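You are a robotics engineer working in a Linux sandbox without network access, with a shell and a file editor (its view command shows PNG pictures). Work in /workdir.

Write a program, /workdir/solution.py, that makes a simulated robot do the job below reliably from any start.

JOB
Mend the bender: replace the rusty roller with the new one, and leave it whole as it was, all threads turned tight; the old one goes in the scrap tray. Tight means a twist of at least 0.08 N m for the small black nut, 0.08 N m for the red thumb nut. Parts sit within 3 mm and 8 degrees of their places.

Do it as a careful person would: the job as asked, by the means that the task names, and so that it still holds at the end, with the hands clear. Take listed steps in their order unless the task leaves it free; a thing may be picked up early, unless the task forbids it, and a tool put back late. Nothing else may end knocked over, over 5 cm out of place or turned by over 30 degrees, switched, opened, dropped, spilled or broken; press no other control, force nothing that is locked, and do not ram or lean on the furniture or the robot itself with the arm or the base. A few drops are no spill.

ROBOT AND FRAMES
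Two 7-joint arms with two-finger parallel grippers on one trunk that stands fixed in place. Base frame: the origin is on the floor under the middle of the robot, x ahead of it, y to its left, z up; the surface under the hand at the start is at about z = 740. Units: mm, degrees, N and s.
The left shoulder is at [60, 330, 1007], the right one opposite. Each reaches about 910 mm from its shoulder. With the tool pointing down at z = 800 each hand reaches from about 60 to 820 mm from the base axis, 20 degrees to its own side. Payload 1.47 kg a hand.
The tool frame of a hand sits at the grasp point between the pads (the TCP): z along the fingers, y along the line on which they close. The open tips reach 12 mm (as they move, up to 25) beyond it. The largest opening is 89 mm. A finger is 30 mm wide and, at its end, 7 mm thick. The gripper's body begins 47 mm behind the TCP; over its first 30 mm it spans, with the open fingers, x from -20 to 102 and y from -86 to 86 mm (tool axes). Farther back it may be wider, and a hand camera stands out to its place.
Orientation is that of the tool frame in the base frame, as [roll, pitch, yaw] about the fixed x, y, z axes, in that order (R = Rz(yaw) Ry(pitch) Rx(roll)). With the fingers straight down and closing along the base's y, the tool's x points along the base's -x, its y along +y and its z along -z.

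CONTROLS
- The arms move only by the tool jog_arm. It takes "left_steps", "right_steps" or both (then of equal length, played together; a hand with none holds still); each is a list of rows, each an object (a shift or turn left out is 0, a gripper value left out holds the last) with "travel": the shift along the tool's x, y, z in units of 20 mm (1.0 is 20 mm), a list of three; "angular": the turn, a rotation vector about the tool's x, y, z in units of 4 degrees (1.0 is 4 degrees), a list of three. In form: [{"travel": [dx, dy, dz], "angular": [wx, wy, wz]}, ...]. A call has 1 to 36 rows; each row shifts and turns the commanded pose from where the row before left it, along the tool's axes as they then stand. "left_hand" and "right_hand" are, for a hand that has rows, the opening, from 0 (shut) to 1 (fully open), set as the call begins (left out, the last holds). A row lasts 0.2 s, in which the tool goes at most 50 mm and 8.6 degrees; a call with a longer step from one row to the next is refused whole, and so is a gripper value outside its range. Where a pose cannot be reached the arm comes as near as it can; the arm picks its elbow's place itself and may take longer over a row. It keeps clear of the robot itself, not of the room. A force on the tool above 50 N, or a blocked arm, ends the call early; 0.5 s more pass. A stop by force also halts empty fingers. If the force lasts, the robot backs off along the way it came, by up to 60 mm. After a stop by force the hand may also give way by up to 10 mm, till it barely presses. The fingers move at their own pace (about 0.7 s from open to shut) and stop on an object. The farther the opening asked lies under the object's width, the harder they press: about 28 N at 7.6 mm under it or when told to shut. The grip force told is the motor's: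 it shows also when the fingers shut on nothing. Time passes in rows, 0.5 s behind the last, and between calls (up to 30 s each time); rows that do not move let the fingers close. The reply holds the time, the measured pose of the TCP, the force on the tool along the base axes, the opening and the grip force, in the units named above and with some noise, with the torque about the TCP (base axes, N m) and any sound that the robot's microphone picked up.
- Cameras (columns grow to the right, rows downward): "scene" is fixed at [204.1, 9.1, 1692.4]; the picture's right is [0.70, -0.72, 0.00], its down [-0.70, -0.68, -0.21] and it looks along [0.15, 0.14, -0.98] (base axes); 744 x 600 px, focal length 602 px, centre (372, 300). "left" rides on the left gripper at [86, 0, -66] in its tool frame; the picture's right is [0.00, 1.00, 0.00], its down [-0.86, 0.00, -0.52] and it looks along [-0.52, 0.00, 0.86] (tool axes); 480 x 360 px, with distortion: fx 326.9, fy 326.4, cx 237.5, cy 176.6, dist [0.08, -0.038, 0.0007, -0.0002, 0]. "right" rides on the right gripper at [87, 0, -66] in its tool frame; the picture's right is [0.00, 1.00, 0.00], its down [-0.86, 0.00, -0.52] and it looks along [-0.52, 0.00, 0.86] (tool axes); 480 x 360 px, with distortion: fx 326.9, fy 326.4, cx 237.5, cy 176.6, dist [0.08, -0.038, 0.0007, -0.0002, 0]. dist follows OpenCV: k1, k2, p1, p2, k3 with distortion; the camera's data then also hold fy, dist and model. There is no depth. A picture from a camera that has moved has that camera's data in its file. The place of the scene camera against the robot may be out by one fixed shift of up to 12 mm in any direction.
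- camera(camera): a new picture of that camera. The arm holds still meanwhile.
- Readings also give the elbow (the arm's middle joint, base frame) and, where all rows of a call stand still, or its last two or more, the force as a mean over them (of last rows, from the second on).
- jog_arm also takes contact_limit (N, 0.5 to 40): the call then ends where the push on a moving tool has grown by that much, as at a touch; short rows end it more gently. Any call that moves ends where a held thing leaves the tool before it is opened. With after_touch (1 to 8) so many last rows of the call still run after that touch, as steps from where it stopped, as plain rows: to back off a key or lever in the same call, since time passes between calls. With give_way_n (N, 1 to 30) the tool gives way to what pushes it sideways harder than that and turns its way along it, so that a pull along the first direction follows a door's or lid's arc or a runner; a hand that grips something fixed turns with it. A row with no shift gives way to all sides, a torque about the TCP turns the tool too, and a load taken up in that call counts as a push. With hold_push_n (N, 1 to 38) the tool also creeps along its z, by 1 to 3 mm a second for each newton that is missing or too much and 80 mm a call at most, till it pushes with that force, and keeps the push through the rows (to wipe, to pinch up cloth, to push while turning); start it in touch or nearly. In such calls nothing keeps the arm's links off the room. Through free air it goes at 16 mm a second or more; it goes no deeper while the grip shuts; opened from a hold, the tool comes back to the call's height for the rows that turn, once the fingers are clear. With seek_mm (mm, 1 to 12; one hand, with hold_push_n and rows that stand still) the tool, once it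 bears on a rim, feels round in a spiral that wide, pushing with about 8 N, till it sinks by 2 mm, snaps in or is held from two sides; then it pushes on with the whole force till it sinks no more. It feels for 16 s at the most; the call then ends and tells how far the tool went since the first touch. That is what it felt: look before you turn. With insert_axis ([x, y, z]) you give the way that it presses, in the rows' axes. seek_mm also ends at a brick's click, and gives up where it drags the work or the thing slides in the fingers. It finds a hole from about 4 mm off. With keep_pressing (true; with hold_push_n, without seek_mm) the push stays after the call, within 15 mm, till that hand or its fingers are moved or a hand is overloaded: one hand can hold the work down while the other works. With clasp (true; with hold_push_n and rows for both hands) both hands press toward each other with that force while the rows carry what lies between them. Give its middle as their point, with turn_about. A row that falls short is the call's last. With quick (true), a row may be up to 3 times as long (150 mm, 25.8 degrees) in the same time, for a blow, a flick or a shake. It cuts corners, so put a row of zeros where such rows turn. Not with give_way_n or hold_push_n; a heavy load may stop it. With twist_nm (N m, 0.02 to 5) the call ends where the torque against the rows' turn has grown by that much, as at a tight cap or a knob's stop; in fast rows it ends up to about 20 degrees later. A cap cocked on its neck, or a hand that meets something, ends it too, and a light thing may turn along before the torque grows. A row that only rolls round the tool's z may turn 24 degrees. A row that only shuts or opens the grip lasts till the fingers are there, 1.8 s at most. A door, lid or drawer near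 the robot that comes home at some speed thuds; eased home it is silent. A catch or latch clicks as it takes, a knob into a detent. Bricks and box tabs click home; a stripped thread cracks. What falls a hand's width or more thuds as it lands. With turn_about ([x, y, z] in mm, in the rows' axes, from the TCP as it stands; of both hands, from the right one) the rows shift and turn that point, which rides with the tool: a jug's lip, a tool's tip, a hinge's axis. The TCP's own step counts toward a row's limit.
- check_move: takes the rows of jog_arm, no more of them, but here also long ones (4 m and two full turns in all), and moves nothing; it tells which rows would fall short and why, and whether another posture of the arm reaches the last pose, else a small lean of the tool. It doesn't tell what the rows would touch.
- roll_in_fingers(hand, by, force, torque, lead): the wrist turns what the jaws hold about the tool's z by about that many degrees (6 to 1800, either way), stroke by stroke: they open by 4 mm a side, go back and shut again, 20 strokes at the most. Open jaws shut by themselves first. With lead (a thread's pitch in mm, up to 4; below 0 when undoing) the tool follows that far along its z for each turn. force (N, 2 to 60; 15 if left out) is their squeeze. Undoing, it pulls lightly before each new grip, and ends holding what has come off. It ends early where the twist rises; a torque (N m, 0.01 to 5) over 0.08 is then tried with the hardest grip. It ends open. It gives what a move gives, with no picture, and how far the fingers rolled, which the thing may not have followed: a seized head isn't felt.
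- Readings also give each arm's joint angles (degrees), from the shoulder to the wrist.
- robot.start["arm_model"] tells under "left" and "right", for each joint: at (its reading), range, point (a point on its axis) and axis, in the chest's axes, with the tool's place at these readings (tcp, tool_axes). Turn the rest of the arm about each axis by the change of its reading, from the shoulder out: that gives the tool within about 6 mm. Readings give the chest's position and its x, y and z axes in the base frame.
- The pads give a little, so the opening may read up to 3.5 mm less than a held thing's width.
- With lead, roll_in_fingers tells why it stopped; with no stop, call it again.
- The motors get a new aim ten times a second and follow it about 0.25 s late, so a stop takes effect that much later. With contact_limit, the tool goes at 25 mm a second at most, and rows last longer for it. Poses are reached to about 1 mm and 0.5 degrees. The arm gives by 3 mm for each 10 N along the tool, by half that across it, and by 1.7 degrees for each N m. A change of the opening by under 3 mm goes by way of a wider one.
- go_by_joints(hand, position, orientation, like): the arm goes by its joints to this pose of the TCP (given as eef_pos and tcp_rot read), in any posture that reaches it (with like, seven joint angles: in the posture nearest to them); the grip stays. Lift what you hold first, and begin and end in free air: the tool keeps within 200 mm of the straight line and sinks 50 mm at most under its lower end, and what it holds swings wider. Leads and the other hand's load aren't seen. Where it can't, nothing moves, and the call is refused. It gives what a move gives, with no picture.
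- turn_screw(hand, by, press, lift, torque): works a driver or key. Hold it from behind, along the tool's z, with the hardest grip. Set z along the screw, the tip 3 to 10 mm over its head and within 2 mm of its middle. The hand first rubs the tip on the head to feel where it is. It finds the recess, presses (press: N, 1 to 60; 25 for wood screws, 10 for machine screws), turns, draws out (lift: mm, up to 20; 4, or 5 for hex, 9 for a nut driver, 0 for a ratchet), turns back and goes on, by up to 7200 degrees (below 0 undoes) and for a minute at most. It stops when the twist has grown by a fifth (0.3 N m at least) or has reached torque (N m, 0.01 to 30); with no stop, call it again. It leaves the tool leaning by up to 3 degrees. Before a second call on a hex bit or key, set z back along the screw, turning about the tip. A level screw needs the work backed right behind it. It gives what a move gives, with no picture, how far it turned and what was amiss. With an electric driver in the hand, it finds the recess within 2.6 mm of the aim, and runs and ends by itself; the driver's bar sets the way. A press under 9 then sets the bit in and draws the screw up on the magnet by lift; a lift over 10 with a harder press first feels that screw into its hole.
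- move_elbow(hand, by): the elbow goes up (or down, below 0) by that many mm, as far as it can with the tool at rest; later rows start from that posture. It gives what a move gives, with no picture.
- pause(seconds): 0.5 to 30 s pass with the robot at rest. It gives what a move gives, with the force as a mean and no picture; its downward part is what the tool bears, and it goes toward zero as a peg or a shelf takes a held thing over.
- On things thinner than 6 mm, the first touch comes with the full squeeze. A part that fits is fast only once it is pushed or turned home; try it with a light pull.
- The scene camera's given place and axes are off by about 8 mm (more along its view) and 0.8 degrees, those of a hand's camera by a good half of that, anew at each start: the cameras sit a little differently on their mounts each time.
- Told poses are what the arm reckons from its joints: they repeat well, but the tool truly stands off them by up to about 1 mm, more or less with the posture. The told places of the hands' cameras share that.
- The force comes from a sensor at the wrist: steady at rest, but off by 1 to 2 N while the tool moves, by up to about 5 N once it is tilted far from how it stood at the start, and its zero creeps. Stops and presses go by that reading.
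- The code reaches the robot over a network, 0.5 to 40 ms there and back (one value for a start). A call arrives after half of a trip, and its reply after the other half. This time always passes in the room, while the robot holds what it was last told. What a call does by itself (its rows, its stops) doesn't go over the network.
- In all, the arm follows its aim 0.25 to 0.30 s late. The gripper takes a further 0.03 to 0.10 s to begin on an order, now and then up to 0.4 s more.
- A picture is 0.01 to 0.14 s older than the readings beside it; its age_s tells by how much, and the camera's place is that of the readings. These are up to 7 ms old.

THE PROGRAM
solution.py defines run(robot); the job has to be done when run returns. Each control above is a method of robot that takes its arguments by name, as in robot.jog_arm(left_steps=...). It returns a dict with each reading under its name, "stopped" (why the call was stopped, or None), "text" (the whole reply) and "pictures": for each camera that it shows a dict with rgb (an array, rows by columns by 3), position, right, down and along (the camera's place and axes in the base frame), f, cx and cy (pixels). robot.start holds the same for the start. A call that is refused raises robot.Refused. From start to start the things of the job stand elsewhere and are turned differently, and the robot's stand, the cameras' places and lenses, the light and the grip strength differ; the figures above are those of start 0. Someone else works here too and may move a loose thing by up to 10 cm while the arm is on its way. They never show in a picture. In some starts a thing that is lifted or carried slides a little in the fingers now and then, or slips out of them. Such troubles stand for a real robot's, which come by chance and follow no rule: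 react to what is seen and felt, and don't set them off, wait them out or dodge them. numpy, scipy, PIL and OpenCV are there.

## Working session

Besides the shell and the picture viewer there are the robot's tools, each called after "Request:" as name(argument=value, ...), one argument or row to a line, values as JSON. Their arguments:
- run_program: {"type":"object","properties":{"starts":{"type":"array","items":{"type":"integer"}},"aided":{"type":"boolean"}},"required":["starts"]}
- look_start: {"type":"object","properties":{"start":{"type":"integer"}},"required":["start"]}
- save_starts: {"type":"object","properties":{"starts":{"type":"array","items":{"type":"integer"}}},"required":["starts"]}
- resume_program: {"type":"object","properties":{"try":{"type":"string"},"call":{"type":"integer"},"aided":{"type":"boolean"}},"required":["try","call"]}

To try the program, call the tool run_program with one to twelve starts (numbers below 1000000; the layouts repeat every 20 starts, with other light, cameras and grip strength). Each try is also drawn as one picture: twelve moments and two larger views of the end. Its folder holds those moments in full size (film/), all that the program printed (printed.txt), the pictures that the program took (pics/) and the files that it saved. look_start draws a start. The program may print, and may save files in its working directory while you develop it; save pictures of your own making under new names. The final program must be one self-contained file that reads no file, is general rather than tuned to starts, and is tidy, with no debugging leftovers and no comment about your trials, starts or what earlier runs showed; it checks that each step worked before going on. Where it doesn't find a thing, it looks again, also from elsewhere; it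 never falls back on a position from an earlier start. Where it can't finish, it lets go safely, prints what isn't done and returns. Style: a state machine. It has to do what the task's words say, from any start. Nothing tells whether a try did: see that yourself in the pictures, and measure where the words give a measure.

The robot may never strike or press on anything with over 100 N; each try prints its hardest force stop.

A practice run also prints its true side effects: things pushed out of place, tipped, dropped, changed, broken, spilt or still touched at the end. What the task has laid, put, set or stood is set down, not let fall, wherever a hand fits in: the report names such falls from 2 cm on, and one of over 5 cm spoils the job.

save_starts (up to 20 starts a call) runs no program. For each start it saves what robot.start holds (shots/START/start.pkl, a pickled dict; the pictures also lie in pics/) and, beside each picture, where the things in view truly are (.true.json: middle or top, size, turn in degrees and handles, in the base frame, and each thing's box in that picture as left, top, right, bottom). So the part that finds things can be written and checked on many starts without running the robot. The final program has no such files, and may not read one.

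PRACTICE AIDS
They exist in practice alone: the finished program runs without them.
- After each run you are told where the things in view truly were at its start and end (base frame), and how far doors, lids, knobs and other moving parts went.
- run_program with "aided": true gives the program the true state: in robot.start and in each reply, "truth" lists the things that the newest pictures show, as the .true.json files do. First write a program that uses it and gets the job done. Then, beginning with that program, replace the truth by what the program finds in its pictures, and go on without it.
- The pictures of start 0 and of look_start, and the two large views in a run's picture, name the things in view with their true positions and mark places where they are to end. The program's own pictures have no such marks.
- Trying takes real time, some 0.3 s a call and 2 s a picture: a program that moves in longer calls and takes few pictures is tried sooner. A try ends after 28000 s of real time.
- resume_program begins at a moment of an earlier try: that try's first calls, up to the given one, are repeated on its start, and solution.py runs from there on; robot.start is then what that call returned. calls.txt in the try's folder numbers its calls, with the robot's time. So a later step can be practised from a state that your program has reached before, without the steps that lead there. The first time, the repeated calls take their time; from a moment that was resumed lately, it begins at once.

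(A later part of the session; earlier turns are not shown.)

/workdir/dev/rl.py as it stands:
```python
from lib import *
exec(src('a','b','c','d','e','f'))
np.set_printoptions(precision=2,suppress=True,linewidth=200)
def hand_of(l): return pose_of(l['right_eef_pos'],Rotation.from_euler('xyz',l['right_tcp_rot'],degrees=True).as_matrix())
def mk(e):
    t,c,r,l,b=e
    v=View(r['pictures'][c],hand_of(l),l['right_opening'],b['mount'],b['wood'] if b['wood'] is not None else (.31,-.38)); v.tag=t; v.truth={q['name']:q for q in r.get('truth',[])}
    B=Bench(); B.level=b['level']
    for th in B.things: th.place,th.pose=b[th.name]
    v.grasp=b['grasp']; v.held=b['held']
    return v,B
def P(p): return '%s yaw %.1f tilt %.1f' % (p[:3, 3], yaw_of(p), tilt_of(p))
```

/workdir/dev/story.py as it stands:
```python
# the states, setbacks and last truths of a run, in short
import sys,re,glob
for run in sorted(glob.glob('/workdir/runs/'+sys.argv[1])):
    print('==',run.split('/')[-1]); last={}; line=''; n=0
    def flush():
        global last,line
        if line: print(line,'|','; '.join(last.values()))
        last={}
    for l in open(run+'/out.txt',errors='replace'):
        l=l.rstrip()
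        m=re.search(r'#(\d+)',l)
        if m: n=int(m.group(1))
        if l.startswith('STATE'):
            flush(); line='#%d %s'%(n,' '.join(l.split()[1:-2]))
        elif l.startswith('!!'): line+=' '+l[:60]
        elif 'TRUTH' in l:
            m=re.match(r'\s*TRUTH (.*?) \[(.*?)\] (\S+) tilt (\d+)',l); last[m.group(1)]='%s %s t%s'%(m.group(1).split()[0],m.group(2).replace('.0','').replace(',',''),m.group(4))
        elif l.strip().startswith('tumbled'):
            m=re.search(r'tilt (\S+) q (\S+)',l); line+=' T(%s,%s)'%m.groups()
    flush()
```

Request:
run_program(
  starts=[220,221,222,223,225,227,231,235],
  aided=true,
)

```text
start 220: the program ran to its end; ended at 1163 s after 562 calls; force stops 1, the hardest at 61 N; side effects: none; picture: runs/042_start220/film.png
truly, at the start (base frame, mm): new roller middle [392.0, -86.0, 758.0], turned -131.0 degrees; brass guide roller middle [426.0, 103.0, 767.0], turned -90.0 degrees; brass guide roller middle [426.0, 37.0, 767.0], turned -90.0 degrees; crank middle [403.0, 36.0, 805.0], turned -90.0 degrees; white spacer middle [403.0, 70.0, 802.0], turned -90.0 degrees; small black nut middle [426.0, 103.0, 779.0], turned -90.0 degrees; small black nut middle [426.0, 37.0, 779.0], turned -90.0 degrees; red thumb nut middle [403.0, 70.0, 813.0], turned -90.0 degrees; rusty roller middle [403.0, 70.0, 778.0], turned -90.0 degrees; scrap top [349.0, 266.0, 744.0], turned -125.0 degrees; pick carton middle [403.0, -240.0, 749.0], turned -82.0 degrees; scrap tray middle [349.0, 266.0, 754.0], turned -125.0 degrees; wax tin middle [323.0, -250.0, 749.0], turned -90.0 degrees; knob carton middle [483.0, -250.0, 752.0], turned -96.0 degrees; pickup carton middle [568.0, -240.0, 753.0],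 turned -86.0 degrees; bender leaflet middle [699.0, 191.0, 873.0], turned -84.0 degrees
truly, at the end (base frame, mm): new roller middle [403.0, 70.0, 778.0], turned 91.0 degrees; brass guide roller middle [426.0, 103.0, 767.0], turned -90.0 degrees; brass guide roller middle [426.0, 37.0, 767.0], turned -90.0 degrees; crank middle [403.0, 35.0, 805.0], turned -90.0 degrees; white spacer middle [403.0, 70.0, 802.0], turned 62.0 degrees; small black nut middle [426.0, 103.0, 779.0], turned -90.0 degrees; small black nut middle [426.0, 37.0, 779.0], turned -90.0 degrees; red thumb nut middle [403.0, 70.0, 813.0], turned 89.0 degrees; rusty roller middle [352.0, 264.0, 762.0], turned -26.0 degrees; scrap top [349.0, 266.0, 744.0], turned -125.0 degrees; scrap tray middle [349.0, 266.0, 754.0], turned -125.0 degrees; bender leaflet middle [701.0, 191.0, 873.0], turned -83.0 degrees
truly, parts that move: blue card box inner wall turns from 90 (shut) to 0 (open) degrees: 0 at the start, 0 to 0 on the way, 0 at the end; blue card box wall top turns from 90 (shut) to 0 (open) degrees: 0 at the start, 0 to 0 on the way, 0 at the end; blue card box right front ear turns from 90 (shut) to 0 (open) degrees: -0 at the start, -0 to -0 on the way, -0 at the end; blue card box left front ear turns from 90 (shut) to 0 (open) degrees: -0 at the start, -0 to -0 on the way, -0 at the end; blue card box front wall turns from 90 (shut) to 0 (open) degrees: -0 at the start, -0 to -0 on the way, -0 at the end
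decide: toppled
scrap: stopped in row 10 (right hand): the held thing left the tool
tighten_guides: stopped in row 8 (right hand): the force on the tool passed its limit at 61 N (the readings ar
start_thread: the thumb nut slides over its thread, so it is face down
The bender is mended and the rusty roller is in the scrap tray.

start 221: the program ran to its end; ended at 1567 s after 785 calls; force stops 0; side effects: none; picture: runs/042_start221/film.png
truly, at the start (base frame, mm): new roller middle [438.0, 119.0, 758.0], turned 168.0 degrees; brass guide roller middle [376.0, 53.0, 767.0], turned -90.0 degrees; brass guide roller middle [376.0, -13.0, 767.0], turned -90.0 degrees; crank middle [353.0, -14.0, 805.0], turned -90.0 degrees; white spacer middle [353.0, 20.0, 802.0], turned -90.0 degrees; small black nut middle [376.0, 53.0, 779.0], turned -90.0 degrees; small black nut middle [376.0, -13.0, 779.0], turned -90.0 degrees; red thumb nut middle [353.0, 20.0, 813.0], turned -90.0 degrees; rusty roller middle [353.0, 20.0, 778.0], turned -90.0 degrees; scrap top [307.0, 247.0, 744.0], turned -60.0 degrees; bender leaflet middle [592.0, 131.0, 873.0], turned -91.0 degrees; pickup carton middle [518.0, -290.0, 753.0], turned -86.0 degrees; knob carton middle [433.0, -300.0, 752.0], turned -96.0 degrees; scrap tray middle [307.0, 247.0, 754.0], turned -60.0 degrees; pick carton middle [353.0, -290.0, 749.0], turned -82.0 degrees; wax tin middle [273.0, -300.0, 749.0], turned -90.0 degrees
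truly, at the end (base frame, mm): new roller middle [459.0, 141.0, 755.0], turned 9.0 degrees; brass guide roller middle [376.0, 53.0, 767.0], turned -90.0 degrees; brass guide roller middle [376.0, -13.0, 767.0], turned -90.0 degrees; crank middle [361.0, -206.0, 751.0], turned 119.0 degrees; white spacer middle [376.0, -100.0, 745.0], turned 88.0 degrees; small black nut middle [376.0, 53.0, 779.0], turned -90.0 degrees; small black nut middle [376.0, -13.0, 779.0], turned -90.0 degrees; red thumb nut middle [449.0, 20.0, 746.0], turned -1.0 degrees; rusty roller middle [308.0, 249.0, 762.0], turned 157.0 degrees; scrap top [307.0, 247.0, 744.0], turned -60.0 degrees; bender leaflet middle [592.0, 131.0, 873.0], turned -91.0 degrees; scrap tray middle [307.0, 247.0, 754.0], turned -60.0 degrees; pick carton middle [353.0, -290.0, 749.0], turned -82.0 degrees; wax tin middle [273.0, -300.0, 749.0], turned -90.0 degrees; knob carton middle [433.0, -300.0, 752.0], turned -96.0 degrees; pickup carton middle [518.0, -290.0, 753.0], turned -86.0 degrees
truly, parts that move: blue card box inner wall turns from 90 (shut) to 0 (open) degrees: 0 at the start, 0 to 0 on the way, 0 at the end; blue card box wall top turns from 90 (shut) to 0 (open) degrees: 0 at the start, 0 to 0 on the way, 0 at the end; blue card box left front ear turns from 90 (shut) to 0 (open) degrees: -0 at the start, -0 to -0 on the way, -0 at the end; blue card box front wall turns from 90 (shut) to 0 (open) degrees: -0 at the start, -0 to -0 on the way, -0 at the end
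decide: toppled
drag_out: the fingers had no room round the rusty roller
search: the new roller is not to be seen
Not done: the new roller is not on the post; the crank is not on the post; the white spacer is not on the post

start 222: the program ran to its end; ended at 789 s after 363 calls; force stops 0; side effects: none; picture: runs/042_start222/film.png
truly, at the start (base frame, mm): new roller middle [536.0, -17.0, 758.0], turned 98.0 degrees; brass guide roller middle [426.0, 103.0, 767.0], turned -90.0 degrees; brass guide roller middle [426.0, 37.0, 767.0], turned -90.0 degrees; crank middle [403.0, 36.0, 805.0], turned -90.0 degrees; white spacer middle [403.0, 70.0, 802.0], turned -90.0 degrees; small black nut middle [426.0, 103.0, 779.0], turned -90.0 degrees; small black nut middle [426.0, 37.0, 779.0], turned -90.0 degrees; red thumb nut middle [403.0, 70.0, 813.0], turned -90.0 degrees; rusty roller middle [403.0, 70.0, 778.0], turned -90.0 degrees; scrap top [329.0, 254.0, 744.0], turned -68.0 degrees; scrap tray middle [329.0, 254.0, 754.0], turned -68.0 degrees; knob carton middle [483.0, -250.0, 752.0], turned -96.0 degrees; pick carton middle [403.0, -240.0, 749.0], turned -82.0 degrees; pickup carton middle [568.0, -240.0, 753.0], turned -86.0 degrees; wax tin middle [323.0, -250.0, 749.0], turned -90.0 degrees; bender leaflet middle [703.0, 129.0, 873.0], turned -94.0 degrees
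truly, at the end (base frame, mm): new roller middle [403.0, 70.0, 778.0], turned 90.0 degrees; brass guide roller middle [426.0, 103.0, 767.0], turned -90.0 degrees; brass guide roller middle [426.0, 37.0, 767.0], turned -90.0 degrees; crank middle [403.0, 35.0, 805.0], turned -91.0 degrees; small black nut middle [426.0, 103.0, 779.0], turned -90.0 degrees; small black nut middle [426.0, 37.0, 779.0], turned -90.0 degrees; red thumb nut middle [403.0, 70.0, 813.0], turned -91.0 degrees; rusty roller middle [329.0, 253.0, 762.0], turned 155.0 degrees; scrap top [329.0, 254.0, 744.0], turned -68.0 degrees; scrap tray middle [329.0, 254.0, 754.0], turned -68.0 degrees; bender leaflet middle [703.0, 129.0, 873.0], turned -94.0 degrees
truly, parts that move: blue card box inner wall turns from 90 (shut) to 0 (open) degrees: 0 at the start, 0 to 0 on the way, 0 at the end
decide: toppled
leave_on_post: the arm fell short
The bender is mended and the rusty roller is in the scrap tray.

start 223: the program ran to its end; ended at 864 s after 397 calls; force stops 0; side effects: none; picture: runs/042_start223/film.png
truly, at the start (base frame, mm): new roller middle [255.0, -102.0, 758.0], turned 53.0 degrees; brass guide roller middle [376.0, 153.0, 767.0], turned -90.0 degrees; brass guide roller middle [376.0, 87.0, 767.0], turned -90.0 degrees; crank middle [353.0, 86.0, 805.0], turned -90.0 degrees; small black nut middle [376.0, 153.0, 779.0], turned -90.0 degrees; small black nut middle [376.0, 87.0, 779.0], turned -90.0 degrees; red thumb nut middle [353.0, 120.0, 813.0], turned -90.0 degrees; rusty roller middle [353.0, 120.0, 778.0], turned -90.0 degrees; scrap top [353.0, 367.0, 744.0], turned -73.0 degrees; pickup carton middle [518.0, -190.0, 753.0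], turned -86.0 degrees; knob carton middle [433.0, -200.0, 752.0], turned -96.0 degrees; scrap tray middle [353.0, 367.0, 754.0], turned -73.0 degrees; pick carton middle [353.0, -190.0, 749.0], turned -82.0 degrees; bender leaflet middle [655.0, 228.0, 873.0], turned -92.0 degrees; wax tin middle [273.0, -200.0, 749.0], turned -90.0 degrees; blue card box inner wall middle [403.0, -321.0, 741.0], turned to 0.0 degrees (shut 90.0, open 0.0)
truly, at the end (base frame, mm): new roller middle [353.0, 120.0, 778.0], turned -89.0 degrees; brass guide roller middle [376.0, 153.0, 767.0], turned -90.0 degrees; brass guide roller middle [376.0, 87.0, 767.0], turned -90.0 degrees; crank middle [354.0, 86.0, 805.0], turned -90.0 degrees; small black nut middle [376.0, 153.0, 779.0], turned -90.0 degrees; small black nut middle [376.0, 87.0, 779.0], turned -90.0 degrees; red thumb nut middle [353.0, 120.0, 813.0], turned -1.0 degrees; rusty roller middle [353.0, 364.0, 762.0], turned 158.0 degrees; scrap top [353.0, 367.0, 744.0], turned -73.0 degrees; scrap tray middle [353.0, 367.0, 754.0], turned -73.0 degrees; bender leaflet middle [655.0, 228.0, 873.0], turned -92.0 degrees
truly, parts that move: blue card box inner wall turns from 90 (shut) to 0 (open) degrees: 0 at the start, 0 to 0 on the way, 0 at the end; blue card box wall top turns from 90 (shut) to 0 (open) degrees: 0 at the start, 0 to 0 on the way, 0 at the end; blue card box right front ear turns from 90 (shut) to 0 (open) degrees: -0 at the start, -0 to -0 on the way, -0 at the end; blue card box front wall turns from 90 (shut) to 0 (open) degrees: -0 at the start, -0 to -0 on the way, -0 at the end; blue card box right side turns from 90 (shut) to 0 (open) degrees: -0 at the start, -0 to -0 on the way, -0 at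 the end
decide: toppled
The bender is mended and the rusty roller is in the scrap tray.

start 225: the program ran to its end; ended at 1080 s after 468 calls; force stops 0; side effects: none; picture: runs/042_start225/film.png
truly, at the start (base frame, mm): new roller middle [322.0, -108.0, 758.0], turned 178.0 degrees; brass guide roller middle [376.0, 53.0, 767.0], turned -90.0 degrees; brass guide roller middle [376.0, -13.0, 767.0], turned -90.0 degrees; crank middle [353.0, -14.0, 805.0], turned -90.0 degrees; white spacer middle [353.0, 20.0, 802.0], turned -90.0 degrees; small black nut middle [376.0, 53.0, 779.0], turned -90.0 degrees; small black nut middle [376.0, -13.0, 779.0], turned -90.0 degrees; red thumb nut middle [353.0, 20.0, 813.0], turned -90.0 degrees; rusty roller middle [353.0, 20.0, 778.0], turned -90.0 degrees; scrap top [403.0, 243.0, 744.0], turned -111.0 degrees; scrap tray middle [403.0, 243.0, 754.0], turned -111.0 degrees; knob carton middle [433.0, -300.0, 752.0], turned -96.0 degrees; pickup carton middle [518.0, -290.0, 753.0], turned -86.0 degrees; bender leaflet middle [638.0, 4.0, 873.0], turned -104.0 degrees; pick carton middle [353.0, -290.0, 749.0], turned -82.0 degrees; wax tin middle [273.0, -300.0, 749.0], turned -90.0 degrees
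truly, at the end (base frame, mm): new roller middle [353.0, 20.0, 778.0], turned -179.0 degrees; brass guide roller middle [376.0, 53.0, 767.0], turned -90.0 degrees; brass guide roller middle [376.0, -13.0, 767.0], turned -90.0 degrees; crank middle [353.0, -14.0, 805.0], turned -90.0 degrees; white spacer middle [353.0, 20.0, 802.0], turned 0.0 degrees; small black nut middle [376.0, 53.0, 779.0], turned -90.0 degrees; small black nut middle [376.0, -13.0, 779.0], turned -90.0 degrees; red thumb nut middle [353.0, 20.0, 813.0], turned -91.0 degrees; rusty roller middle [402.0, 244.0, 762.0], turned 59.0 degrees; scrap top [403.0, 243.0, 744.0], turned -111.0 degrees; scrap tray middle [403.0, 243.0, 754.0], turned -111.0 degrees; bender leaflet middle [638.0, 4.0, 873.0], turned -104.0 degrees
truly, parts that move: blue card box inner wall turns from 90 (shut) to 0 (open) degrees: 0 at the start, 0 to 0 on the way, 0 at the end; blue card box wall top turns from 90 (shut) to 0 (open) degrees: 0 at the start, 0 to 0 on the way, 0 at the end; blue card box left front ear turns from 90 (shut) to 0 (open) degrees: -0 at the start, -0 to -0 on the way, -0 at the end
decide: toppled
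The bender is mended and the rusty roller is in the scrap tray.

start 227: the program ran to its end; ended at 1460 s after 762 calls; force stops 0; side effects: none; picture: runs/042_start227/film.png
truly, at the start (base frame, mm): new roller middle [310.0, 130.0, 758.0], turned -6.0 degrees; brass guide roller middle [376.0, 53.0, 767.0], turned -90.0 degrees; brass guide roller middle [376.0, -13.0, 767.0], turned -90.0 degrees; crank middle [353.0, -15.0, 805.0], turned -90.0 degrees; small black nut middle [376.0, 53.0, 779.0], turned -90.0 degrees; small black nut middle [376.0, -13.0, 779.0], turned -90.0 degrees; red thumb nut middle [353.0, 20.0, 813.0], turned -90.0 degrees; rusty roller middle [353.0, 20.0, 778.0], turned -90.0 degrees; scrap top [304.0, 251.0, 744.0], turned -124.0 degrees; bender leaflet middle [581.0, 146.0, 873.0], turned -92.0 degrees; scrap tray middle [304.0, 251.0, 754.0], turned -124.0 degrees; pick carton middle [353.0, -290.0, 749.0], turned -82.0 degrees; knob carton middle [433.0, -300.0, 752.0], turned -96.0 degrees; wax tin middle [273.0, -300.0, 749.0], turned -90.0 degrees; pickup carton middle [518.0, -290.0, 753.0], turned -86.0 degrees
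truly, at the end (base frame, mm): new roller middle [353.0, 20.0, 778.0], turned -90.0 degrees; brass guide roller middle [376.0, 53.0, 767.0], turned -90.0 degrees; brass guide roller middle [376.0, -13.0, 767.0], turned -90.0 degrees; crank middle [353.0, -15.0, 805.0], turned -90.0 degrees; small black nut middle [376.0, 53.0, 779.0], turned -90.0 degrees; small black nut middle [376.0, -13.0, 779.0], turned -90.0 degrees; red thumb nut middle [353.0, 20.0, 813.0], turned -76.0 degrees; rusty roller middle [301.0, 255.0, 762.0], turned 158.0 degrees; scrap top [305.0, 253.0, 744.0], turned -126.0 degrees; bender leaflet middle [581.0, 146.0, 873.0], turned -92.0 degrees; scrap tray middle [305.0, 253.0, 754.0], turned -126.0 degrees
truly, parts that move: blue card box inner wall turns from 90 (shut) to 0 (open) degrees: 0 at the start, 0 to 0 on the way, 0 at the end; blue card box wall top turns from 90 (shut) to 0 (open) degrees: 0 at the start, 0 to 0 on the way, 0 at the end; blue card box left front ear turns from 90 (shut) to 0 (open) degrees: -0 at the start, -0 to -0 on the way, -0 at the end; blue card box front wall turns from 90 (shut) to 0 (open) degrees: -0 at the start, -0 to -0 on the way, -0 at the end; blue card box right front ear turns from 90 (shut) to 0 (open) degrees: -0 at the start, -0 to -0 on the way, -0 at the end; blue card box left side turns from 90 (shut) to 0 (open) degrees: -0 at the start, -0 to -0 on the way, -0 at the end
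no close view from one side: the arm fell short
decide: toppled
take: the fingers did not get down round the rusty roller
drag_out: the fingers had no room round the rusty roller
start_thread: the thumb nut slides over its thread, so it is face down
The bender is mended and the rusty roller is in the scrap tray.

start 231: the program ran to its end; ended at 936 s after 459 calls; force stops 0; side effects: none; picture: runs/042_start231/film.png
truly, at the start (base frame, mm): new roller middle [483.0, 112.0, 758.0], turned 29.0 degrees; brass guide roller middle [376.0, 53.0, 767.0], turned -90.0 degrees; brass guide roller middle [376.0, -13.0, 767.0], turned -90.0 degrees; crank middle [353.0, -15.0, 805.0], turned -90.0 degrees; small black nut middle [376.0, 53.0, 779.0], turned -90.0 degrees; small black nut middle [376.0, -13.0, 779.0], turned -90.0 degrees; red thumb nut middle [353.0, 20.0, 813.0], turned -90.0 degrees; rusty roller middle [353.0, 20.0, 778.0], turned -90.0 degrees; scrap top [360.0, 246.0, 744.0], turned -82.0 degrees; scrap tray middle [360.0, 246.0, 754.0], turned -82.0 degrees; bender leaflet middle [668.0, 95.0, 873.0], turned -101.0 degrees; pick carton middle [353.0, -290.0, 749.0], turned -82.0 degrees; knob carton middle [433.0, -300.0, 752.0], turned -96.0 degrees; pickup carton middle [518.0, -290.0, 753.0], turned -86.0 degrees
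truly, at the end (base frame, mm): new roller middle [353.0, 20.0, 778.0], turned 0.0 degrees; brass guide roller middle [376.0, 53.0, 767.0], turned -90.0 degrees; brass guide roller middle [376.0, -13.0, 767.0], turned -90.0 degrees; crank middle [353.0, -14.0, 805.0], turned -90.0 degrees; small black nut middle [376.0, 53.0, 779.0], turned -90.0 degrees; small black nut middle [376.0, -13.0, 779.0], turned -90.0 degrees; red thumb nut middle [353.0, 20.0, 813.0], turned 136.0 degrees; rusty roller middle [360.0, 246.0, 762.0], turned 63.0 degrees; scrap top [360.0, 246.0, 744.0], turned -82.0 degrees; scrap tray middle [360.0, 246.0, 754.0], turned -82.0 degrees; bender leaflet middle [668.0, 95.0, 873.0], turned -101.0 degrees
truly, parts that move: blue card box inner wall turns from 90 (shut) to 0 (open) degrees: 0 at the start, 0 to 0 on the way, 0 at the end; blue card box wall top turns from 90 (shut) to 0 (open) degrees: 0 at the start, 0 to 0 on the way, 0 at the end; blue card box front wall turns from 90 (shut) to 0 (open) degrees: -0 at the start, -0 to -0 on the way, -0 at the end
decide: toppled
start_thread: the thumb nut slides over its thread, so it is face down
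The bender is mended and the rusty roller is in the scrap tray.

start 235: the program ran to its end; ended at 1126 s after 551 calls; force stops 0; side effects: none; picture: runs/042_start235/film.png
truly, at the start (base frame, mm): new roller middle [717.0, -107.0, 758.0], turned -160.0 degrees; brass guide roller middle [576.0, 53.0, 767.0], turned -90.0 degrees; brass guide roller middle [576.0, -13.0, 767.0], turned -90.0 degrees; crank middle [553.0, -14.0, 805.0], turned -90.0 degrees; white spacer middle [553.0, 20.0, 802.0], turned -90.0 degrees; small black nut middle [576.0, 53.0, 779.0], turned -90.0 degrees; small black nut middle [576.0, -13.0, 779.0], turned -90.0 degrees; red thumb nut middle [553.0, 20.0, 813.0], turned -90.0 degrees; rusty roller middle [553.0, 20.0, 778.0], turned -90.0 degrees; scrap top [614.0, 260.0, 744.0], turned -87.0 degrees; wax tin middle [473.0, -300.0, 749.0], turned -90.0 degrees; pick carton middle [553.0, -290.0, 749.0], turned -82.0 degrees; scrap tray middle [614.0, 260.0, 754.0], turned -87.0 degrees; knob carton middle [633.0, -300.0, 752.0], turned -96.0 degrees; pickup carton middle [718.0, -290.0, 753.0], turned -86.0 degrees; blue card box inner wall middle [603.0, -421.0, 741.0], turned to 0.0 degrees (shut 90.0, open 0.0)
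truly, at the end (base frame, mm): new roller middle [553.0, 21.0, 778.0], turned 90.0 degrees; brass guide roller middle [576.0, 53.0, 767.0], turned -90.0 degrees; brass guide roller middle [576.0, -13.0, 767.0], turned -90.0 degrees; crank middle [553.0, -14.0, 805.0], turned -91.0 degrees; white spacer middle [553.0, 20.0, 802.0], turned 59.0 degrees; small black nut middle [576.0, 53.0, 779.0], turned -90.0 degrees; small black nut middle [576.0, -13.0, 779.0], turned -90.0 degrees; red thumb nut middle [553.0, 20.0, 813.0], turned -105.0 degrees; rusty roller middle [610.0, 255.0, 762.0], turned 137.0 degrees; scrap top [614.0, 260.0, 744.0], turned -87.0 degrees; scrap tray middle [614.0, 260.0, 754.0], turned -87.0 degrees; bender leaflet middle [869.0, 75.0, 873.0], turned -86.0 degrees
truly, parts that move: blue card box inner wall turns from 90 (shut) to 0 (open) degrees: 0 at the start, 0 to 0 on the way, 0 at the end; blue card box wall top turns from 90 (shut) to 0 (open) degrees: 0 at the start, 0 to 0 on the way, 0 at the end; blue card box left front ear turns from 90 (shut) to 0 (open) degrees: -0 at the start, -0 to -0 on the way, -0 at the end; blue card box front wall turns from 90 (shut) to 0 (open) degrees: -0 at the start, -0 to -0 on the way, -0 at the end; blue card box right front ear turns from 90 (shut) to 0 (open) degrees: -0 at the start, -0 to -0 on the way, -0 at the end
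decide: toppled
start_thread: the thumb nut slides over its thread, so it is face down
The bender is mended and the rusty roller is in the scrap tray.
```

```bash
cd /workdir && cat dev/pre.sh dev/o.sh; sh dev/pre.sh 042_start220 "passed its limit" 30 6 | cut -c1-230
```

```text
# usage: pre.sh run pattern before after
grep -m1 -B$3 -A$4 "$2" runs/$1/out.txt | sed -e 's/stopped in row \([0-9]*\) (right hand): the /r\1 /' -e "s/'//g" -e 's/  */ /g' -e 's/\[right hand out of reach.*//' -e 's/force on the tool changed by as much.*/TOUCH/' | grep -v "#[0-9]* move 0" | cut -c1-170
# usage: o.sh run from-pattern nlines [nth]
awk -v pat="$2" -v nth="${4:-1}" '$0~pat{c++} c>=nth' runs/$1/out.txt | sed -e 's/stopped in row \([0-9]*\) (right hand): the /r\1 /' -e "s/'//g" -e 's/  */ /g' -e 's/\[right hand out of reach.*//' -e 's/force on the tool changed by as much.*/TOUCH/' | grep -v "#[0-9]* move 0" | cut -c1-170 | head -$3
 #237 jog_ 3 t570 [296.7 67. 805.3 -89.4 -0.2 0.1] F [0.4, 0.2, -1.9] Mz 0.01 op 14.0 J7 -21.2 {contact_limit: 15} 
 TRUTH rusty roller [297.0, 67.0, 770.0] 1.0 tilt 0 [752.0, 788.0]
STATE scrap rusty roller cpu 90
 #239 jog_ 2 t571 [297.1 66.6 839.9 -89.4 -0.1 0.1] F [0.1, 0.0, -1.9] Mz 0.01 op 14.0 J7 -24.7 
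 TRUTH rusty roller [297.0, 67.0, 804.0] 1.0 tilt 0 [786.0, 822.0]
 #240 jog_ 13 t574 [ 349.1 265.7 857.5 -115.8 -0.1 0. ] F [0.3, 0.1, -1.7] Mz 0.02 op 14.0 J7 9.4 
 TRUTH rusty roller [350.0, 266.0, 822.0] -26.0 tilt 0 [804.0, 840.0]
 #241 pic 50
 settle scrap tray [348.45 264.72 740.1 ] yaw 54.6 tilt 0.0 q 0.62
 #242 jog_ 10 t578 [ 349.7 266.3 821.6 -115.8 -0.1 0. ] F [0.4, 0.0, 0.1] Mz 0.01 op 0.0 J7 9.9 {contact_limit: 4} r10 held thing left the tool; the commanded 
 TRUTH rusty roller [352.0, 264.0, 762.0] -26.0 tilt 0 [744.0, 780.0]
!! scrap: r10 held thing left the tool
STATE recover rusty roller cpu 91
 #243 jog_ 1 t579 [ 349.7 266.3 821.5 -115.8 -0.1 0. ] F [0.5, 0.0, -0.1] Mz 0.01 op 28.1 J7 9.9 {right_hand: 0.32} 
 #244 jog_ 10 t582 [ 349.3 266.2 859.4 -115.8 -0.1 0. ] F [0.2, 0.0, -0.3] Mz 0.01 op 28.1 J7 9.2 {contact_limit: 10} 
 #245 jog_ 11 t584 [ 348.6 265.5 1039.5 -115.7 -0.1 0.1] F [-0.1, -0.5, 0.1] Mz 0.02 op 28.1 J7 3.6 
 #246 go_b 0 t586 [ 368.9 -18.9 1111.4 -114.8 -1.5 0.4] F [0.1, 0.1, 0.2] Mz 0.02 op 28.1 J7 -20.4 
STATE search rusty roller cpu 91
 #248 jog_ 1 t588 [ 369. -18.5 1111.5 -115.2 -1.5 0.3] F [0.3, 0.2, 0.1] Mz 0.0 op 88.8 J7 -19.9 {right_hand: 1.0} 
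 #250 jog_ 12 t592 [ 311.8 266.1 938.8 -180.4 -0. 31. ] F [0.5, 0.1, 0.1] Mz 0.0 op 88.8 J7 97.7 
 #251 pic 51
 #253 jog_ 8 t595 [ 333.5 244.8 844. -136.3 -0.1 23.8] F [0.1, 0.2, -0.1] Mz 0.02 op 88.8 J7 55.4 
 #254 pic 52
 #256 jog_ 15 t599 [344.7 272.6 847.1 -46.6 0.1 0.1] F [0.1, 0.3, 0.1] Mz 0.03 op 88.8 J7 -50.7 
 #257 pic 53
 settle rusty roller [352.08 263.29 744.1 ] yaw -24.9 tilt 0.0 q 0.67
 settle rusty roller [352.25 263.54 744.1 ] yaw -25.9 tilt 0.0 q 0.66
STATE tighten_guides None cpu 93
 #259 jog_ 9 t603 [417.8 60.2 827.4 -42.2 -1.5 1.1] F [17.2, -13.3, -2.1] Mz 0.04 op 23.5 J7 -82.1 {right_hand: 0.29} r8 force on the tool passed its limit at 61 
!! tighten_guides: r8 force on the tool passed its limit at 61 N (the readings are from after the stop)
STATE recover None cpu 93
 #260 jog_ 9 t604 [418.2 60.5 828.9 -42.2 -1.5 0.3] F [0.3, 0.2, 0.1] Mz 0.02 op 22.7 J7 -81.3 {contact_limit: 10} r1 TOUCH
 #261 jog_ 13 t607 [ 418.3 61. 1074. -42.1 -1.6 0.4] F [0.5, 0.4, -0.1] Mz 0.01 op 22.7 J7 -87.1 
 #262 go_b 0 t609 [ 368.9 -18.5 1111.5 -115.1 -1.7 0.4] F [0.4, 0.3, -0.1] Mz 0.01 op 22.7 J7 -20.2 
```

```bash
cd /workdir && sh dev/pre.sh 042_start222 "fell short" 14 6 | cut -c1-230
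```

```text
 TRUTH new roller [403.0, 70.0, 850.0] 89.0 tilt 0 [832.0, 868.0]
 #259 pic 46
 look_at_post [403.12 69.15 739.8 ] yaw 0.3 tilt 0.0
 seen_in_hand new roller [-0.13 0.05 53. ] (was [-0.23 0.44 53. ]) q 0.71
 #260 jog_ 6 t517 [403.2 69.5 874.5 -90.3 0.1 -0.2] F [-0.7, -0.1, -2.1] Mz 0.0 op 14.0 J7 -31.9 
 TRUTH new roller [403.0, 70.0, 840.0] 89.0 tilt 0 [822.0, 858.0]
 #261 jog_ 36 t524 [403.1 69.4 820.2 -90.3 0.1 -0.3] F [-0.6, 0.6, -1.9] Mz 0.01 op 14.0 J7 -29.2 {give_way_n: 1, contact_limit: 7} 
 TRUTH new roller [403.0, 70.0, 781.0] 90.0 tilt 0 [763.0, 799.0]
 #262 jog_ 7 t526 [403.3 69.6 817.1 -90.3 0.1 -0.2] F [-0.8, -0.6, 0.5] Mz 0.01 op 14.0 J7 -29.1 {give_way_n: 1, contact_limit: 7} r6 TOUCH
 TRUTH new roller [403.0, 70.0, 778.0] 90.0 tilt 0 [760.0, 796.0]
 #263 jog_ 4 t528 [403.3 69.7 817. -90.3 0. 0. ] F [-2.4, -2.7, 8.5] Mz 0.01 op 14.0 J7 -29.1 {give_way_n: 1, contact_limit: 11} 
STATE leave_on_post new roller cpu 32
 #264 jog_ 1 t529 [403.3 69.6 817. -90.3 0. 0.1] F [-1.0, -0.1, -0.1] Mz 0.0 op 27.5 J7 -29.2 {right_hand: 0.32} 
 #265 jog_ 5 t531 [402.7 68.5 851.3 -90.3 0. 0.1] F [-0.5, 0.2, 0.1] Mz 0.0 op 27.5 J7 -31.0 
!! leave_on_post: the arm fell short
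STATE recover new roller cpu 32
 #266 jog_ 3 t532 [402.3 69.7 859.8 -90.3 -0.1 0.1] F [-0.7, 0.1, -0.4] Mz 0.0 op 27.5 J7 -31.3 {contact_limit: 10} 
 #267 jog_ 11 t535 [ 402.3 69.4 1073.6 -90.3 0.1 -0.1] F [-0.4, 0.1, -0.1] Mz 0.01 op 27.5 J7 -36.1 
 #268 go_b 0 t536 [ 368.5 -18.4 1111.8 -115. -1.7 0.7] F [-0.7, 0.0, -0.1] Mz 0.01 op 27.5 J7 -20.1 
STATE take crank cpu 32
```

```bash
cd /workdir && python3 dev/story.py 042_start221 | cut -c1-200 | tail -70
```

```text
== 042_start221
#0 park_left_arm None | 
#1 find_bender None | 
#5 survey None | 
#14 measure_bender None | 
#34 search scrap tray | 
#43 search new roller | 
#51 unscrew red thumb nut | white 353 20 802 t4; red 353 20 825 t1
#62 lift red thumb nut | red 353 20 838 t1
#63 put_aside red thumb nut | red 449 20 747 t1
#72 take white spacer | 
#82 lift white spacer | white 353 20 837 t3
#83 put_aside white spacer | white 377 -100 745 t0
#93 take crank | 
#102 lift crank !! INJECT crank topple !! decide: toppled | crank 362 -206 752 t96
#112 recover crank | 
#116 search crank T(98.9,0.00) T(93.6,0.10) T(93.4,0.08) T(1.6,0.25) T(98.4,0.81) | 
#163 take rusty roller | 
#170 lift rusty roller !! INJECT rusty roller topple !! decide: toppled | rusty 406 -79 755 t120
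#181 recover rusty roller | 
#185 search rusty roller T(120.8,0.59) | 
#196 search crank T(42.3,0.21) T(32.8,0.23) T(98.3,0.79) | 
#222 take rusty roller | 
#222 make_room rusty roller | 
#222 drag_out rusty roller !! drag_out: the fingers had no room round the rusty roller | rusty 424 -84 756 t116
#226 recover rusty roller | rusty 418 -78 755 t119
#230 search rusty roller T(119.7,0.60) | 
#241 search crank T(3.0,0.24) T(98.4,0.81) | 
#261 search white spacer | 
#273 search red thumb nut | 
#287 take rusty roller | 
#287 make_room rusty roller | 
#287 drag_out rusty roller !! drag_out: the fingers had no room round the rusty roller | rusty 428 -89 757 t107
#291 recover rusty roller | rusty 428 -85 756 t115
#295 search rusty roller T(114.2,0.67) | 
#309 search crank T(3.5,0.26) T(98.3,0.21) T(98.3,0.76) | 
#333 search white spacer | 
#345 search red thumb nut | 
#359 take rusty roller | 
#366 lift rusty roller | rusty 428 -85 768 t115
#367 put_aside rusty roller | rusty 293 -120 758 t0
#377 take rusty roller | 
#384 lift rusty roller | rusty 292 -120 770 t0
#385 scrap rusty roller | rusty 308 249 762 t0
#395 tighten_guides None | 
#410 take new roller | 
#418 lift new roller !! INJECT new roller topple !! decide: toppled | new 459 141 755 t120
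#428 recover new roller | 
#432 search new roller T(91.2,0.19) T(118.4,0.08) T(53.4,0.18) T(28.9,0.21) T(123.3,0.00) T(92.9,0.00) T(52.1,0.00) T(92.1,0.00) T(113.9,0.00) !! search: the new roller is not to be seen | 
#520 recover new roller | 
#523 search scrap tray | 
#534 search rusty roller | 
#545 search new roller T(86.5,0.19) T(42.7,0.09) T(121.9,0.09) T(121.1,0.21) T(39.3,0.16) T(14.0,0.21) T(122.6,0.00) T(89.0,0.00) T(110.8,0.18) T(129.1,0.07) T(124.4,0.00) T(42.4,0.00) !! search: the 
#656 recover new roller | 
#659 search scrap tray | 
#670 search rusty roller | 
#681 search new roller T(87.7,0.18) T(121.5,0.08) T(52.0,0.18) T(34.6,0.21) T(123.6,0.00) T(87.6,0.00) T(117.2,0.18) T(89.0,0.00) T(120.4,0.06) T(40.5,0.00) T(113.8,0.00) | 
#780 give_up new roller !! Not done: the new roller is not on the post; the crank is | 
```

```bash
cd /workdir && sh dev/o.sh 042_start221 "STATE search new roller" 45 2 | grep -E "pic|settle|tumbled|STATE"; cat dev/show.py
```

```text
STATE search new roller cpu 187
 #436 pic 90
 #439 pic 91
 #442 pic 92
 settle new roller [461.34 142.31 739. ] yaw -32.9 tilt 0.0 q 0.15
 settle new roller [458.38 141.89 739. ] yaw -2.8 tilt 0.0 q 0.13
 tumbled new roller [475.8 141.65 785.17] yaw 57.7 tilt 91.2 q 0.19
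 #445 pic 93
 #448 pic 94
 #451 pic 95
 #454 pic 96
 settle new roller [ 358.41 -289.02 739. ] yaw 55.5 tilt 0.0 q 0.07
 settle new roller [ 352.74 -287.61 739. ] yaw 11.9 tilt 0.0 q 0.04
 tumbled new roller [ 347.7 -295.98 760.37] yaw -47.0 tilt 118.4 q 0.08
 #457 pic 97
 #462 pic 98
 #465 pic 99
 #468 pic 100
 settle new roller [ 518.04 -307.72 739. ] yaw 55.7 tilt 0.0 q 0.02
 settle new roller [ 520.93 -306.26 739. ] yaw 53.2 tilt 0.0 q 0.07
 tumbled new roller [ 531.17 -310.55 752.03] yaw -0.2 tilt 53.4 q 0.18
 #471 pic 101
 #474 pic 102
 settle new roller [ 516.26 -274.4 739. ] yaw 0.5 tilt 0.0 q 0.02
 settle new roller [ 520.95 -279.95 739. ] yaw 42.8 tilt 0.0 q 0.12
 tumbled new roller [ 515.54 -266.73 760.36] yaw 0.2 tilt 28.9 q 0.21
 #479 pic 103
# show.py run idx... : pictures with believed things drawn
from rl import *
import sys
L=load('runs/'+sys.argv[1]); ims=[]
for i in map(int,sys.argv[2:]):
    e=L[i]; im=np.ascontiguousarray(np.asarray(e[2]['pictures'][e[1]]['rgb'],np.uint8))
    ims.append(cv2.resize(im,(720,540)))
while len(ims)%2: ims.append(ims[0]*0)
cv2.imwrite('v/sheet.png',np.vstack([np.hstack(ims[k:k+2]) for k in range(0,len(ims),2)])[...,::-1])
```

```bash
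cd /workdir && python3 dev/show.py 042_start221 90 91 92 93 && cat src/d_fit.py
```

```text
MOUNT_SLACK = np.array([5.0, 5.0, 5.0, 0.4, 0.4, 0.4])
MOUNT_DEPTHS = (0, 12, -12)     # first guesses at how far the camera sits ahead of its told place
ARM_SLACK = 0.35
CLEAR_EDGE = 7.0


def fit(views, blocks, pose, slack, others=(), reaches=(4, 2.5, 1.5), calibrate=False):
    """Move a body till its outline lies on the edges in the views.

    slack tells how far it may plausibly be off along and about its own axes, 0 holding it fast.
    With calibrate the camera's mount is solved for too, and set in the views.
    Returns the pose and the share of the outline that lies on an edge.
    """
    count = len(views)
    spread = np.r_[slack, MOUNT_SLACK * calibrate, np.full(3 * count, ARM_SLACK * (count > 1))]
    free = np.flatnonzero(spread)
    state = np.zeros(len(spread))
    state[6:12] = np.r_[views[0].mount[:3, 3],
                        Rotation.from_matrix(views[0].mount[:3, :3]).as_rotvec(degrees=True)]

    def placed(state, index):
        return shifted(nudged(pose, state[:6]), state[12 + 3 * index:15 + 3 * index])

    def misses(state, index, local, targets, normals):
        camera = views[index].told @ nudged(np.eye(4), state[6:12])
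        pixels = views[index].project(carry(placed(state, index), local), camera)
        return ((pixels - targets) * normals).sum(1)

    hits = []
    for reach in reaches:
        matches = []
        for index, view in enumerate(views):
            local, pixels, normals = outline_in(view, blocks, placed(state, index), others)
            if len(local):
                offset, strength = edges_near(view, pixels, normals, reach)
                matches.append(((index, local, pixels + normals * offset[:, None], normals), strength))
        for _ in range(3):
            stiffness = np.diag(spread[free] ** -2.0)
            pull = -stiffness @ state[free]
            hits = []
            for match, strength in matches:
                miss = misses(state, *match)
                slopes = np.zeros((len(miss), len(free)))
                for column, entry in enumerate(free):
                    if entry < 12 or (entry - 12) // 3 == match[0]:
                        moved = state + 0.01 * (np.arange(len(state)) == entry)
                        slopes[:, column] = (misses(moved, *match) - miss) / 0.01
                weight = np.minimum(strength / 20, 1) ** 2 / (1 + (3 * miss / reach) ** 2)
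                stiffness += slopes.T @ (slopes * weight[:, None])
                pull -= slopes.T @ (miss * weight)
                hits.extend((np.abs(miss) < 0.8) & (strength > CLEAR_EDGE))
            state[free] += np.linalg.solve(stiffness, pull)
        if calibrate:
            for view in views:
                view.mount = nudged(np.eye(4), state[6:12])
    return nudged(pose, state[:6]), float(np.sum(hits)) / max(len(hits), 30)


def best_shift(view, pixels, normals, radius):
    """The shift in pixels that lays an outline best on the picture's edges, and how well it then lies."""
    if len(pixels) < 12:
        return np.zeros(2), 0.0
    every = max(1, len(pixels) // 160)
    pixels, normals = pixels[::every], normals[::every]
    steps = np.arange(-radius, radius + 1.0)
    shifts = np.stack(np.meshgrid(steps, steps), -1).reshape(-1, 2)
    at = pixels + shifts[:, None]
    before, after = view.sample(view.smooth, at - normals), view.sample(view.smooth, at + normals)
    slope = np.linalg.norm(after - before, axis=2) * 8 / np.sqrt((before + after).mean(2) / 2 + 4)
    merit = (slope / (slope + 25)).mean(1)
    return shifts[merit.argmax()], float(merit.max())


def slide_onto_edges(view, blocks, pose, leeway, others=()):
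    """Slide a body sideways, by up to leeway, to where it fits best. Returns the pose and its merit."""
    local, pixels, normals = outline_in(view, blocks, pose, others)
    if len(local) < 12:
        return pose, 0.0
    middle = carry(pose, local.mean(0))
    radius = int(np.clip(leeway * np.linalg.norm(view.scale_at(middle), 2), 1, 22))
    shift, merit = best_shift(view, pixels, normals, radius)
    return shifted(pose, view.level_shift(middle, shift)), merit


def colour_share(view, colour, thing, pose, others=()):
    """How much of the top of a thing's lowest block shows in that colour."""
    block = thing.blocks[0]
    ring = block.outline - block.normals * min(3.0, block.corner / 3 + 2)
    points = carry(pose, np.c_[ring, np.full(len(ring), block.high)])
    pixels = view.project(points)
    keep = view.shows(pixels) & ~hidden(points, view.camera[:3, 3], others)
    if keep.sum() < 6:
        return 0.0
    return float(view.sample(view.masks[colour], pixels[keep][None]).mean())


def silhouette(view, bodies):
    mask = np.zeros(view.clear.shape, np.uint8)
    for blocks, pose in bodies:
        for block in blocks:
            pixels = view.project(carry(pose, block.rims()))
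            cv2.fillConvexPoly(mask, cv2.convexHull(pixels.round().astype(np.int32)), 1)
    return mask


def ground_share(view, thing, pose, others):
    """How much of the picture close round a thing shows wood or known things; round a print it is little."""
    away = cv2.distanceTransform(1 - silhouette(view, [(thing.blocks, pose)]), cv2.DIST_L2, 3)
    band = (away > 4) & (away < 12) & (view.clear > 0)
    return float(np.maximum(view.masks['bare'], silhouette(view, others))[band].mean()) if band.any() else 0.0


def credibility(views, thing, pose, others):
    """From 0 to 1: how well the colours on and round an outline suit the thing."""
    colour = np.mean([colour_share(view, thing.colour, thing, pose, others) for view in views])
    ground = np.mean([ground_share(view, thing, pose, others) for view in views])
    return min(1.0, colour / 0.6) * min(1.0, ground / 0.55)


def settle(view, thing, pose, leeway, turns=(0,), others=()):
    """Fit a thing that stands near pose, trying the given turns about its middle. Returns pose and score."""
    def spun(pose, angle):
        return pose @ upright(*thing.middle, angle) @ pose_of(-thing.middle)

    if thing.period == 90 and len(thing.blocks) > 1:
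        pose, _ = slide_onto_edges(view, thing.blocks[:2] + thing.blocks[3:], pose, leeway, others)
        pose, _ = fit([view], thing.blocks[:2] + thing.blocks[3:], pose, [3, 3, 0, 0, 0, 0],
                      [(thing.blocks[2:3], pose), *others], (2.5, 1.5))
        options = [spun(pose, angle) for angle in range(-45, 45, 3)]
        pose = max(options, key=lambda option: best_shift(
            view, *outline_in(view, thing.blocks[2:3], option, others)[1:], 0)[1])
    else:
        options = [slide_onto_edges(view, thing.blocks, spun(pose, angle), leeway, others) for angle in turns]
        pose = max(options, key=lambda option: option[1])[0]
    pose, share = fit([view], thing.blocks, pose, [3, 3, 0, 0, 0, 4 * bool(thing.period)], others, (2.5, 1.5, 1.5))
    return pose, share * credibility([view], thing, pose, others)


class Ground:
    """A level square of the room as a grid, onto which pictures are laid."""

    def __init__(self, middle, half, cell):
        steps = np.arange(-half, half + cell / 2, cell)
        self.points = np.stack(np.meshgrid(middle[0] + steps, middle[1] + steps, indexing='ij'), -1)
        self.cell = cell

    def lay(self, view, level, image):
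        pixels = view.project(np.dstack([self.points, np.full(self.points.shape[:2], level)]))
        return view.sample(image, pixels) * view.shows(pixels)

    def at(self, grid, points):
        index = np.round((np.asarray(points)[..., :2] - self.points[0, 0]) / self.cell).astype(int)
        index = np.clip(index, 0, len(grid) - 1)
        return grid[index[..., 0], index[..., 1]]

    def distance_to(self, mask):
        return ndimage.distance_transform_edt(~mask) * self.cell if mask.any() else np.full(mask.shape, 1e3)

    def large_patches(self, mask, size):
        """The convex hulls of those patches of a mask that are longer than size."""
        hulls = np.zeros(mask.shape, np.uint8)
        for contour in cv2.findContours(mask.astype(np.uint8), cv2.RETR_EXTERNAL, cv2.CHAIN_APPROX_SIMPLE)[0]:
            sides = np.array(cv2.minAreaRect(contour)[1]) * self.cell
            if sides.max() > size and sides.min() > size / 3:
                cv2.fillConvexPoly(hulls, cv2.convexHull(contour), 1)
        return hulls > 0


def likely_places(view, thing, level, near, within, count=5):
    """Upright poses at which a patch of the thing's colour and size shows, the likeliest first."""
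    block = thing.blocks[0]
    size = block.core.max() + block.corner
    ground = Ground(near, within + size + 10, max(1.5, size / 20, within / 200))
    patch = ground.lay(view, level + block.high, view.masks[thing.colour])
    steps = np.arange(-math.ceil(1.5 * size / ground.cell + 8), 0) * ground.cell
    steps = np.r_[steps, 0, -steps[::-1]]
    around = np.stack(np.meshgrid(steps, steps, [block.high / 2], indexing='ij'), -1)[:, :, 0]
    yaws = np.arange(0, 180, 10) if block.core.max() > 0 else [0]
    merits = []
    for yaw in yaws:
        beyond = block.beside(around @ turn('z', yaw) + np.r_[block.middle, 0])
        inner, outer = beyond < 0, (beyond > 4) & (beyond < 12)
        merits.append(cv2.filter2D(patch, -1, inner / inner.sum() - outer / outer.sum(),
                                   borderType=cv2.BORDER_CONSTANT))
    merit, which = np.max(merits, 0), np.argmax(merits, 0)
    merit[np.linalg.norm(ground.points - near[:2], axis=2) > within] = 0
    poses = []
    while len(poses) < count and merit.max() > 0.22:
        cell = np.unravel_index(merit.argmax(), merit.shape)
        at = ground.points[cell]
        poses.append(upright(*at, level, yaws[which[cell]]) @ pose_of(np.r_[-block.middle, 0]))
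        merit[np.linalg.norm(ground.points - at, axis=2) < size] = 0
    return poses


def sightings(view, thing, level, near, within, others=()):
    """Poses of a thing standing at that level, with their scores, the best first."""
    turns = [0]
    if thing.blocks[0].core.max() > 0:
        turns = [side + angle for side in range(0, int(thing.period), 180) for angle in (-6, -3, 0, 3, 6)]
    found = [settle(view, thing, pose, 7, turns, others)
             for pose in likely_places(view, thing, level, near, within)]
    return sorted(found, key=lambda sighting: -sighting[1])


def across(view, mark):
    """The matrix that leaves of a shift what lies across the line of sight to a mark."""
    sight = mark - view.camera[:3, 3]
    return np.eye(3) - np.outer(sight, sight) / (sight @ sight)


def meeting_point(views, marks):
    """The point nearest to the lines of sight through the marks."""
    planes = [across(view, mark) for view, mark in zip(views, marks)]
    misses = [plane @ mark for plane, mark in zip(planes, marks)]
    return np.linalg.lstsq(np.vstack(planes), np.concatenate(misses), rcond=None)[0]


def lined_up(views, thing):
    """Shift the camera on its mount till its views agree on where a thing's colour shows. Returns the thing's shift."""
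    top, system, misses = [0, 0, thing.height], [np.zeros((3, 4))], [np.zeros(3)]
    for view in views:
        for pose in likely_places(view, thing, thing.pose[2, 3], thing.pose[:3, 3], 70, 1):
            plane = across(view, carry(pose, top))
            system.append(plane @ np.c_[np.eye(3)[:, :2], -view.camera[:3, :2]])
            misses.append(plane @ (pose - thing.pose)[:3, 3])
    shifts = np.linalg.lstsq(np.vstack(system), np.concatenate(misses), rcond=None)[0]
    for view in views:
        view.mount = nudged(view.mount, [*shifts[2:], 0, 0, 0, 0])
    return np.r_[shifts[:2], 0]


def calibrated(views, blocks, pose, landmark, others):
    """Fit a body and the camera's mount to views from several sides, from a rough pose and a coloured part on it."""
    results = []
    for depth in MOUNT_DEPTHS:
        for view in views:
            view.mount = pose_of([0, 0, depth])
        start = shifted(pose, lined_up(views, landmark))
        results.append((*fit(views, blocks, start, [5, 5, 0, 0, 0, 3], others, (8, 6, 4, 3, 2, 1.5), calibrate=True),
                        views[0].mount))
    pose, share, mount = max(results, key=lambda result: result[1])
    for view in views:
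        view.mount = mount
    return pose, share


def tumbles(thing, near):
    """Poses of a thing that lies any way up about an upright pose."""
    if thing.blocks[0].core.max() > 0:
        leans = [(0, 0), *itertools.product((14, 28), range(0, 360, 90)),
                 *itertools.product((45, thing.side_tilt), (0, 180))]
        turns = [(spin, tilt, spin + way) for spin in range(0, 360, 6) for tilt, way in leans]
    else:
        turns = [(0, 0, 0), *itertools.product([0], {14, 28, 45, 90, thing.side_tilt}, range(0, 360, 10))]
    for spin, tilt, way in turns:
        rotation = Rotation.from_rotvec(tilt * heading(way), degrees=True).as_matrix() @ turn('z', spin)
        pose = pose_of(carry(near, thing.middle), rotation) @ pose_of(-thing.middle)
        yield raised(pose, near[2, 3] - carry(pose, thing.skin)[:, 2].min())


def slide_onto_gains(views, gains, thing, pose):
    """Shift a thing to where its silhouettes take in most of the views' gains. Returns the pose and that amount."""
    middle, marks, reach = carry(pose, thing.middle), [], 25
    for view, gain in zip(views, gains):
        shape = silhouette(view, [(thing.blocks, pose)])[::2, ::2].astype(np.float32)
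        cover = cv2.matchTemplate(np.pad(gain[::2, ::2], reach), shape, cv2.TM_CCORR)
        marks.append(middle + view.level_shift(middle, 2 * (np.array(cv2.minMaxLoc(cover)[3]) - reach)))
    pose = shifted(pose, meeting_point(views, marks) - middle)
    return pose, sum((gain * silhouette(view, [(thing.blocks, pose)])).sum() for view, gain in zip(views, gains))
```

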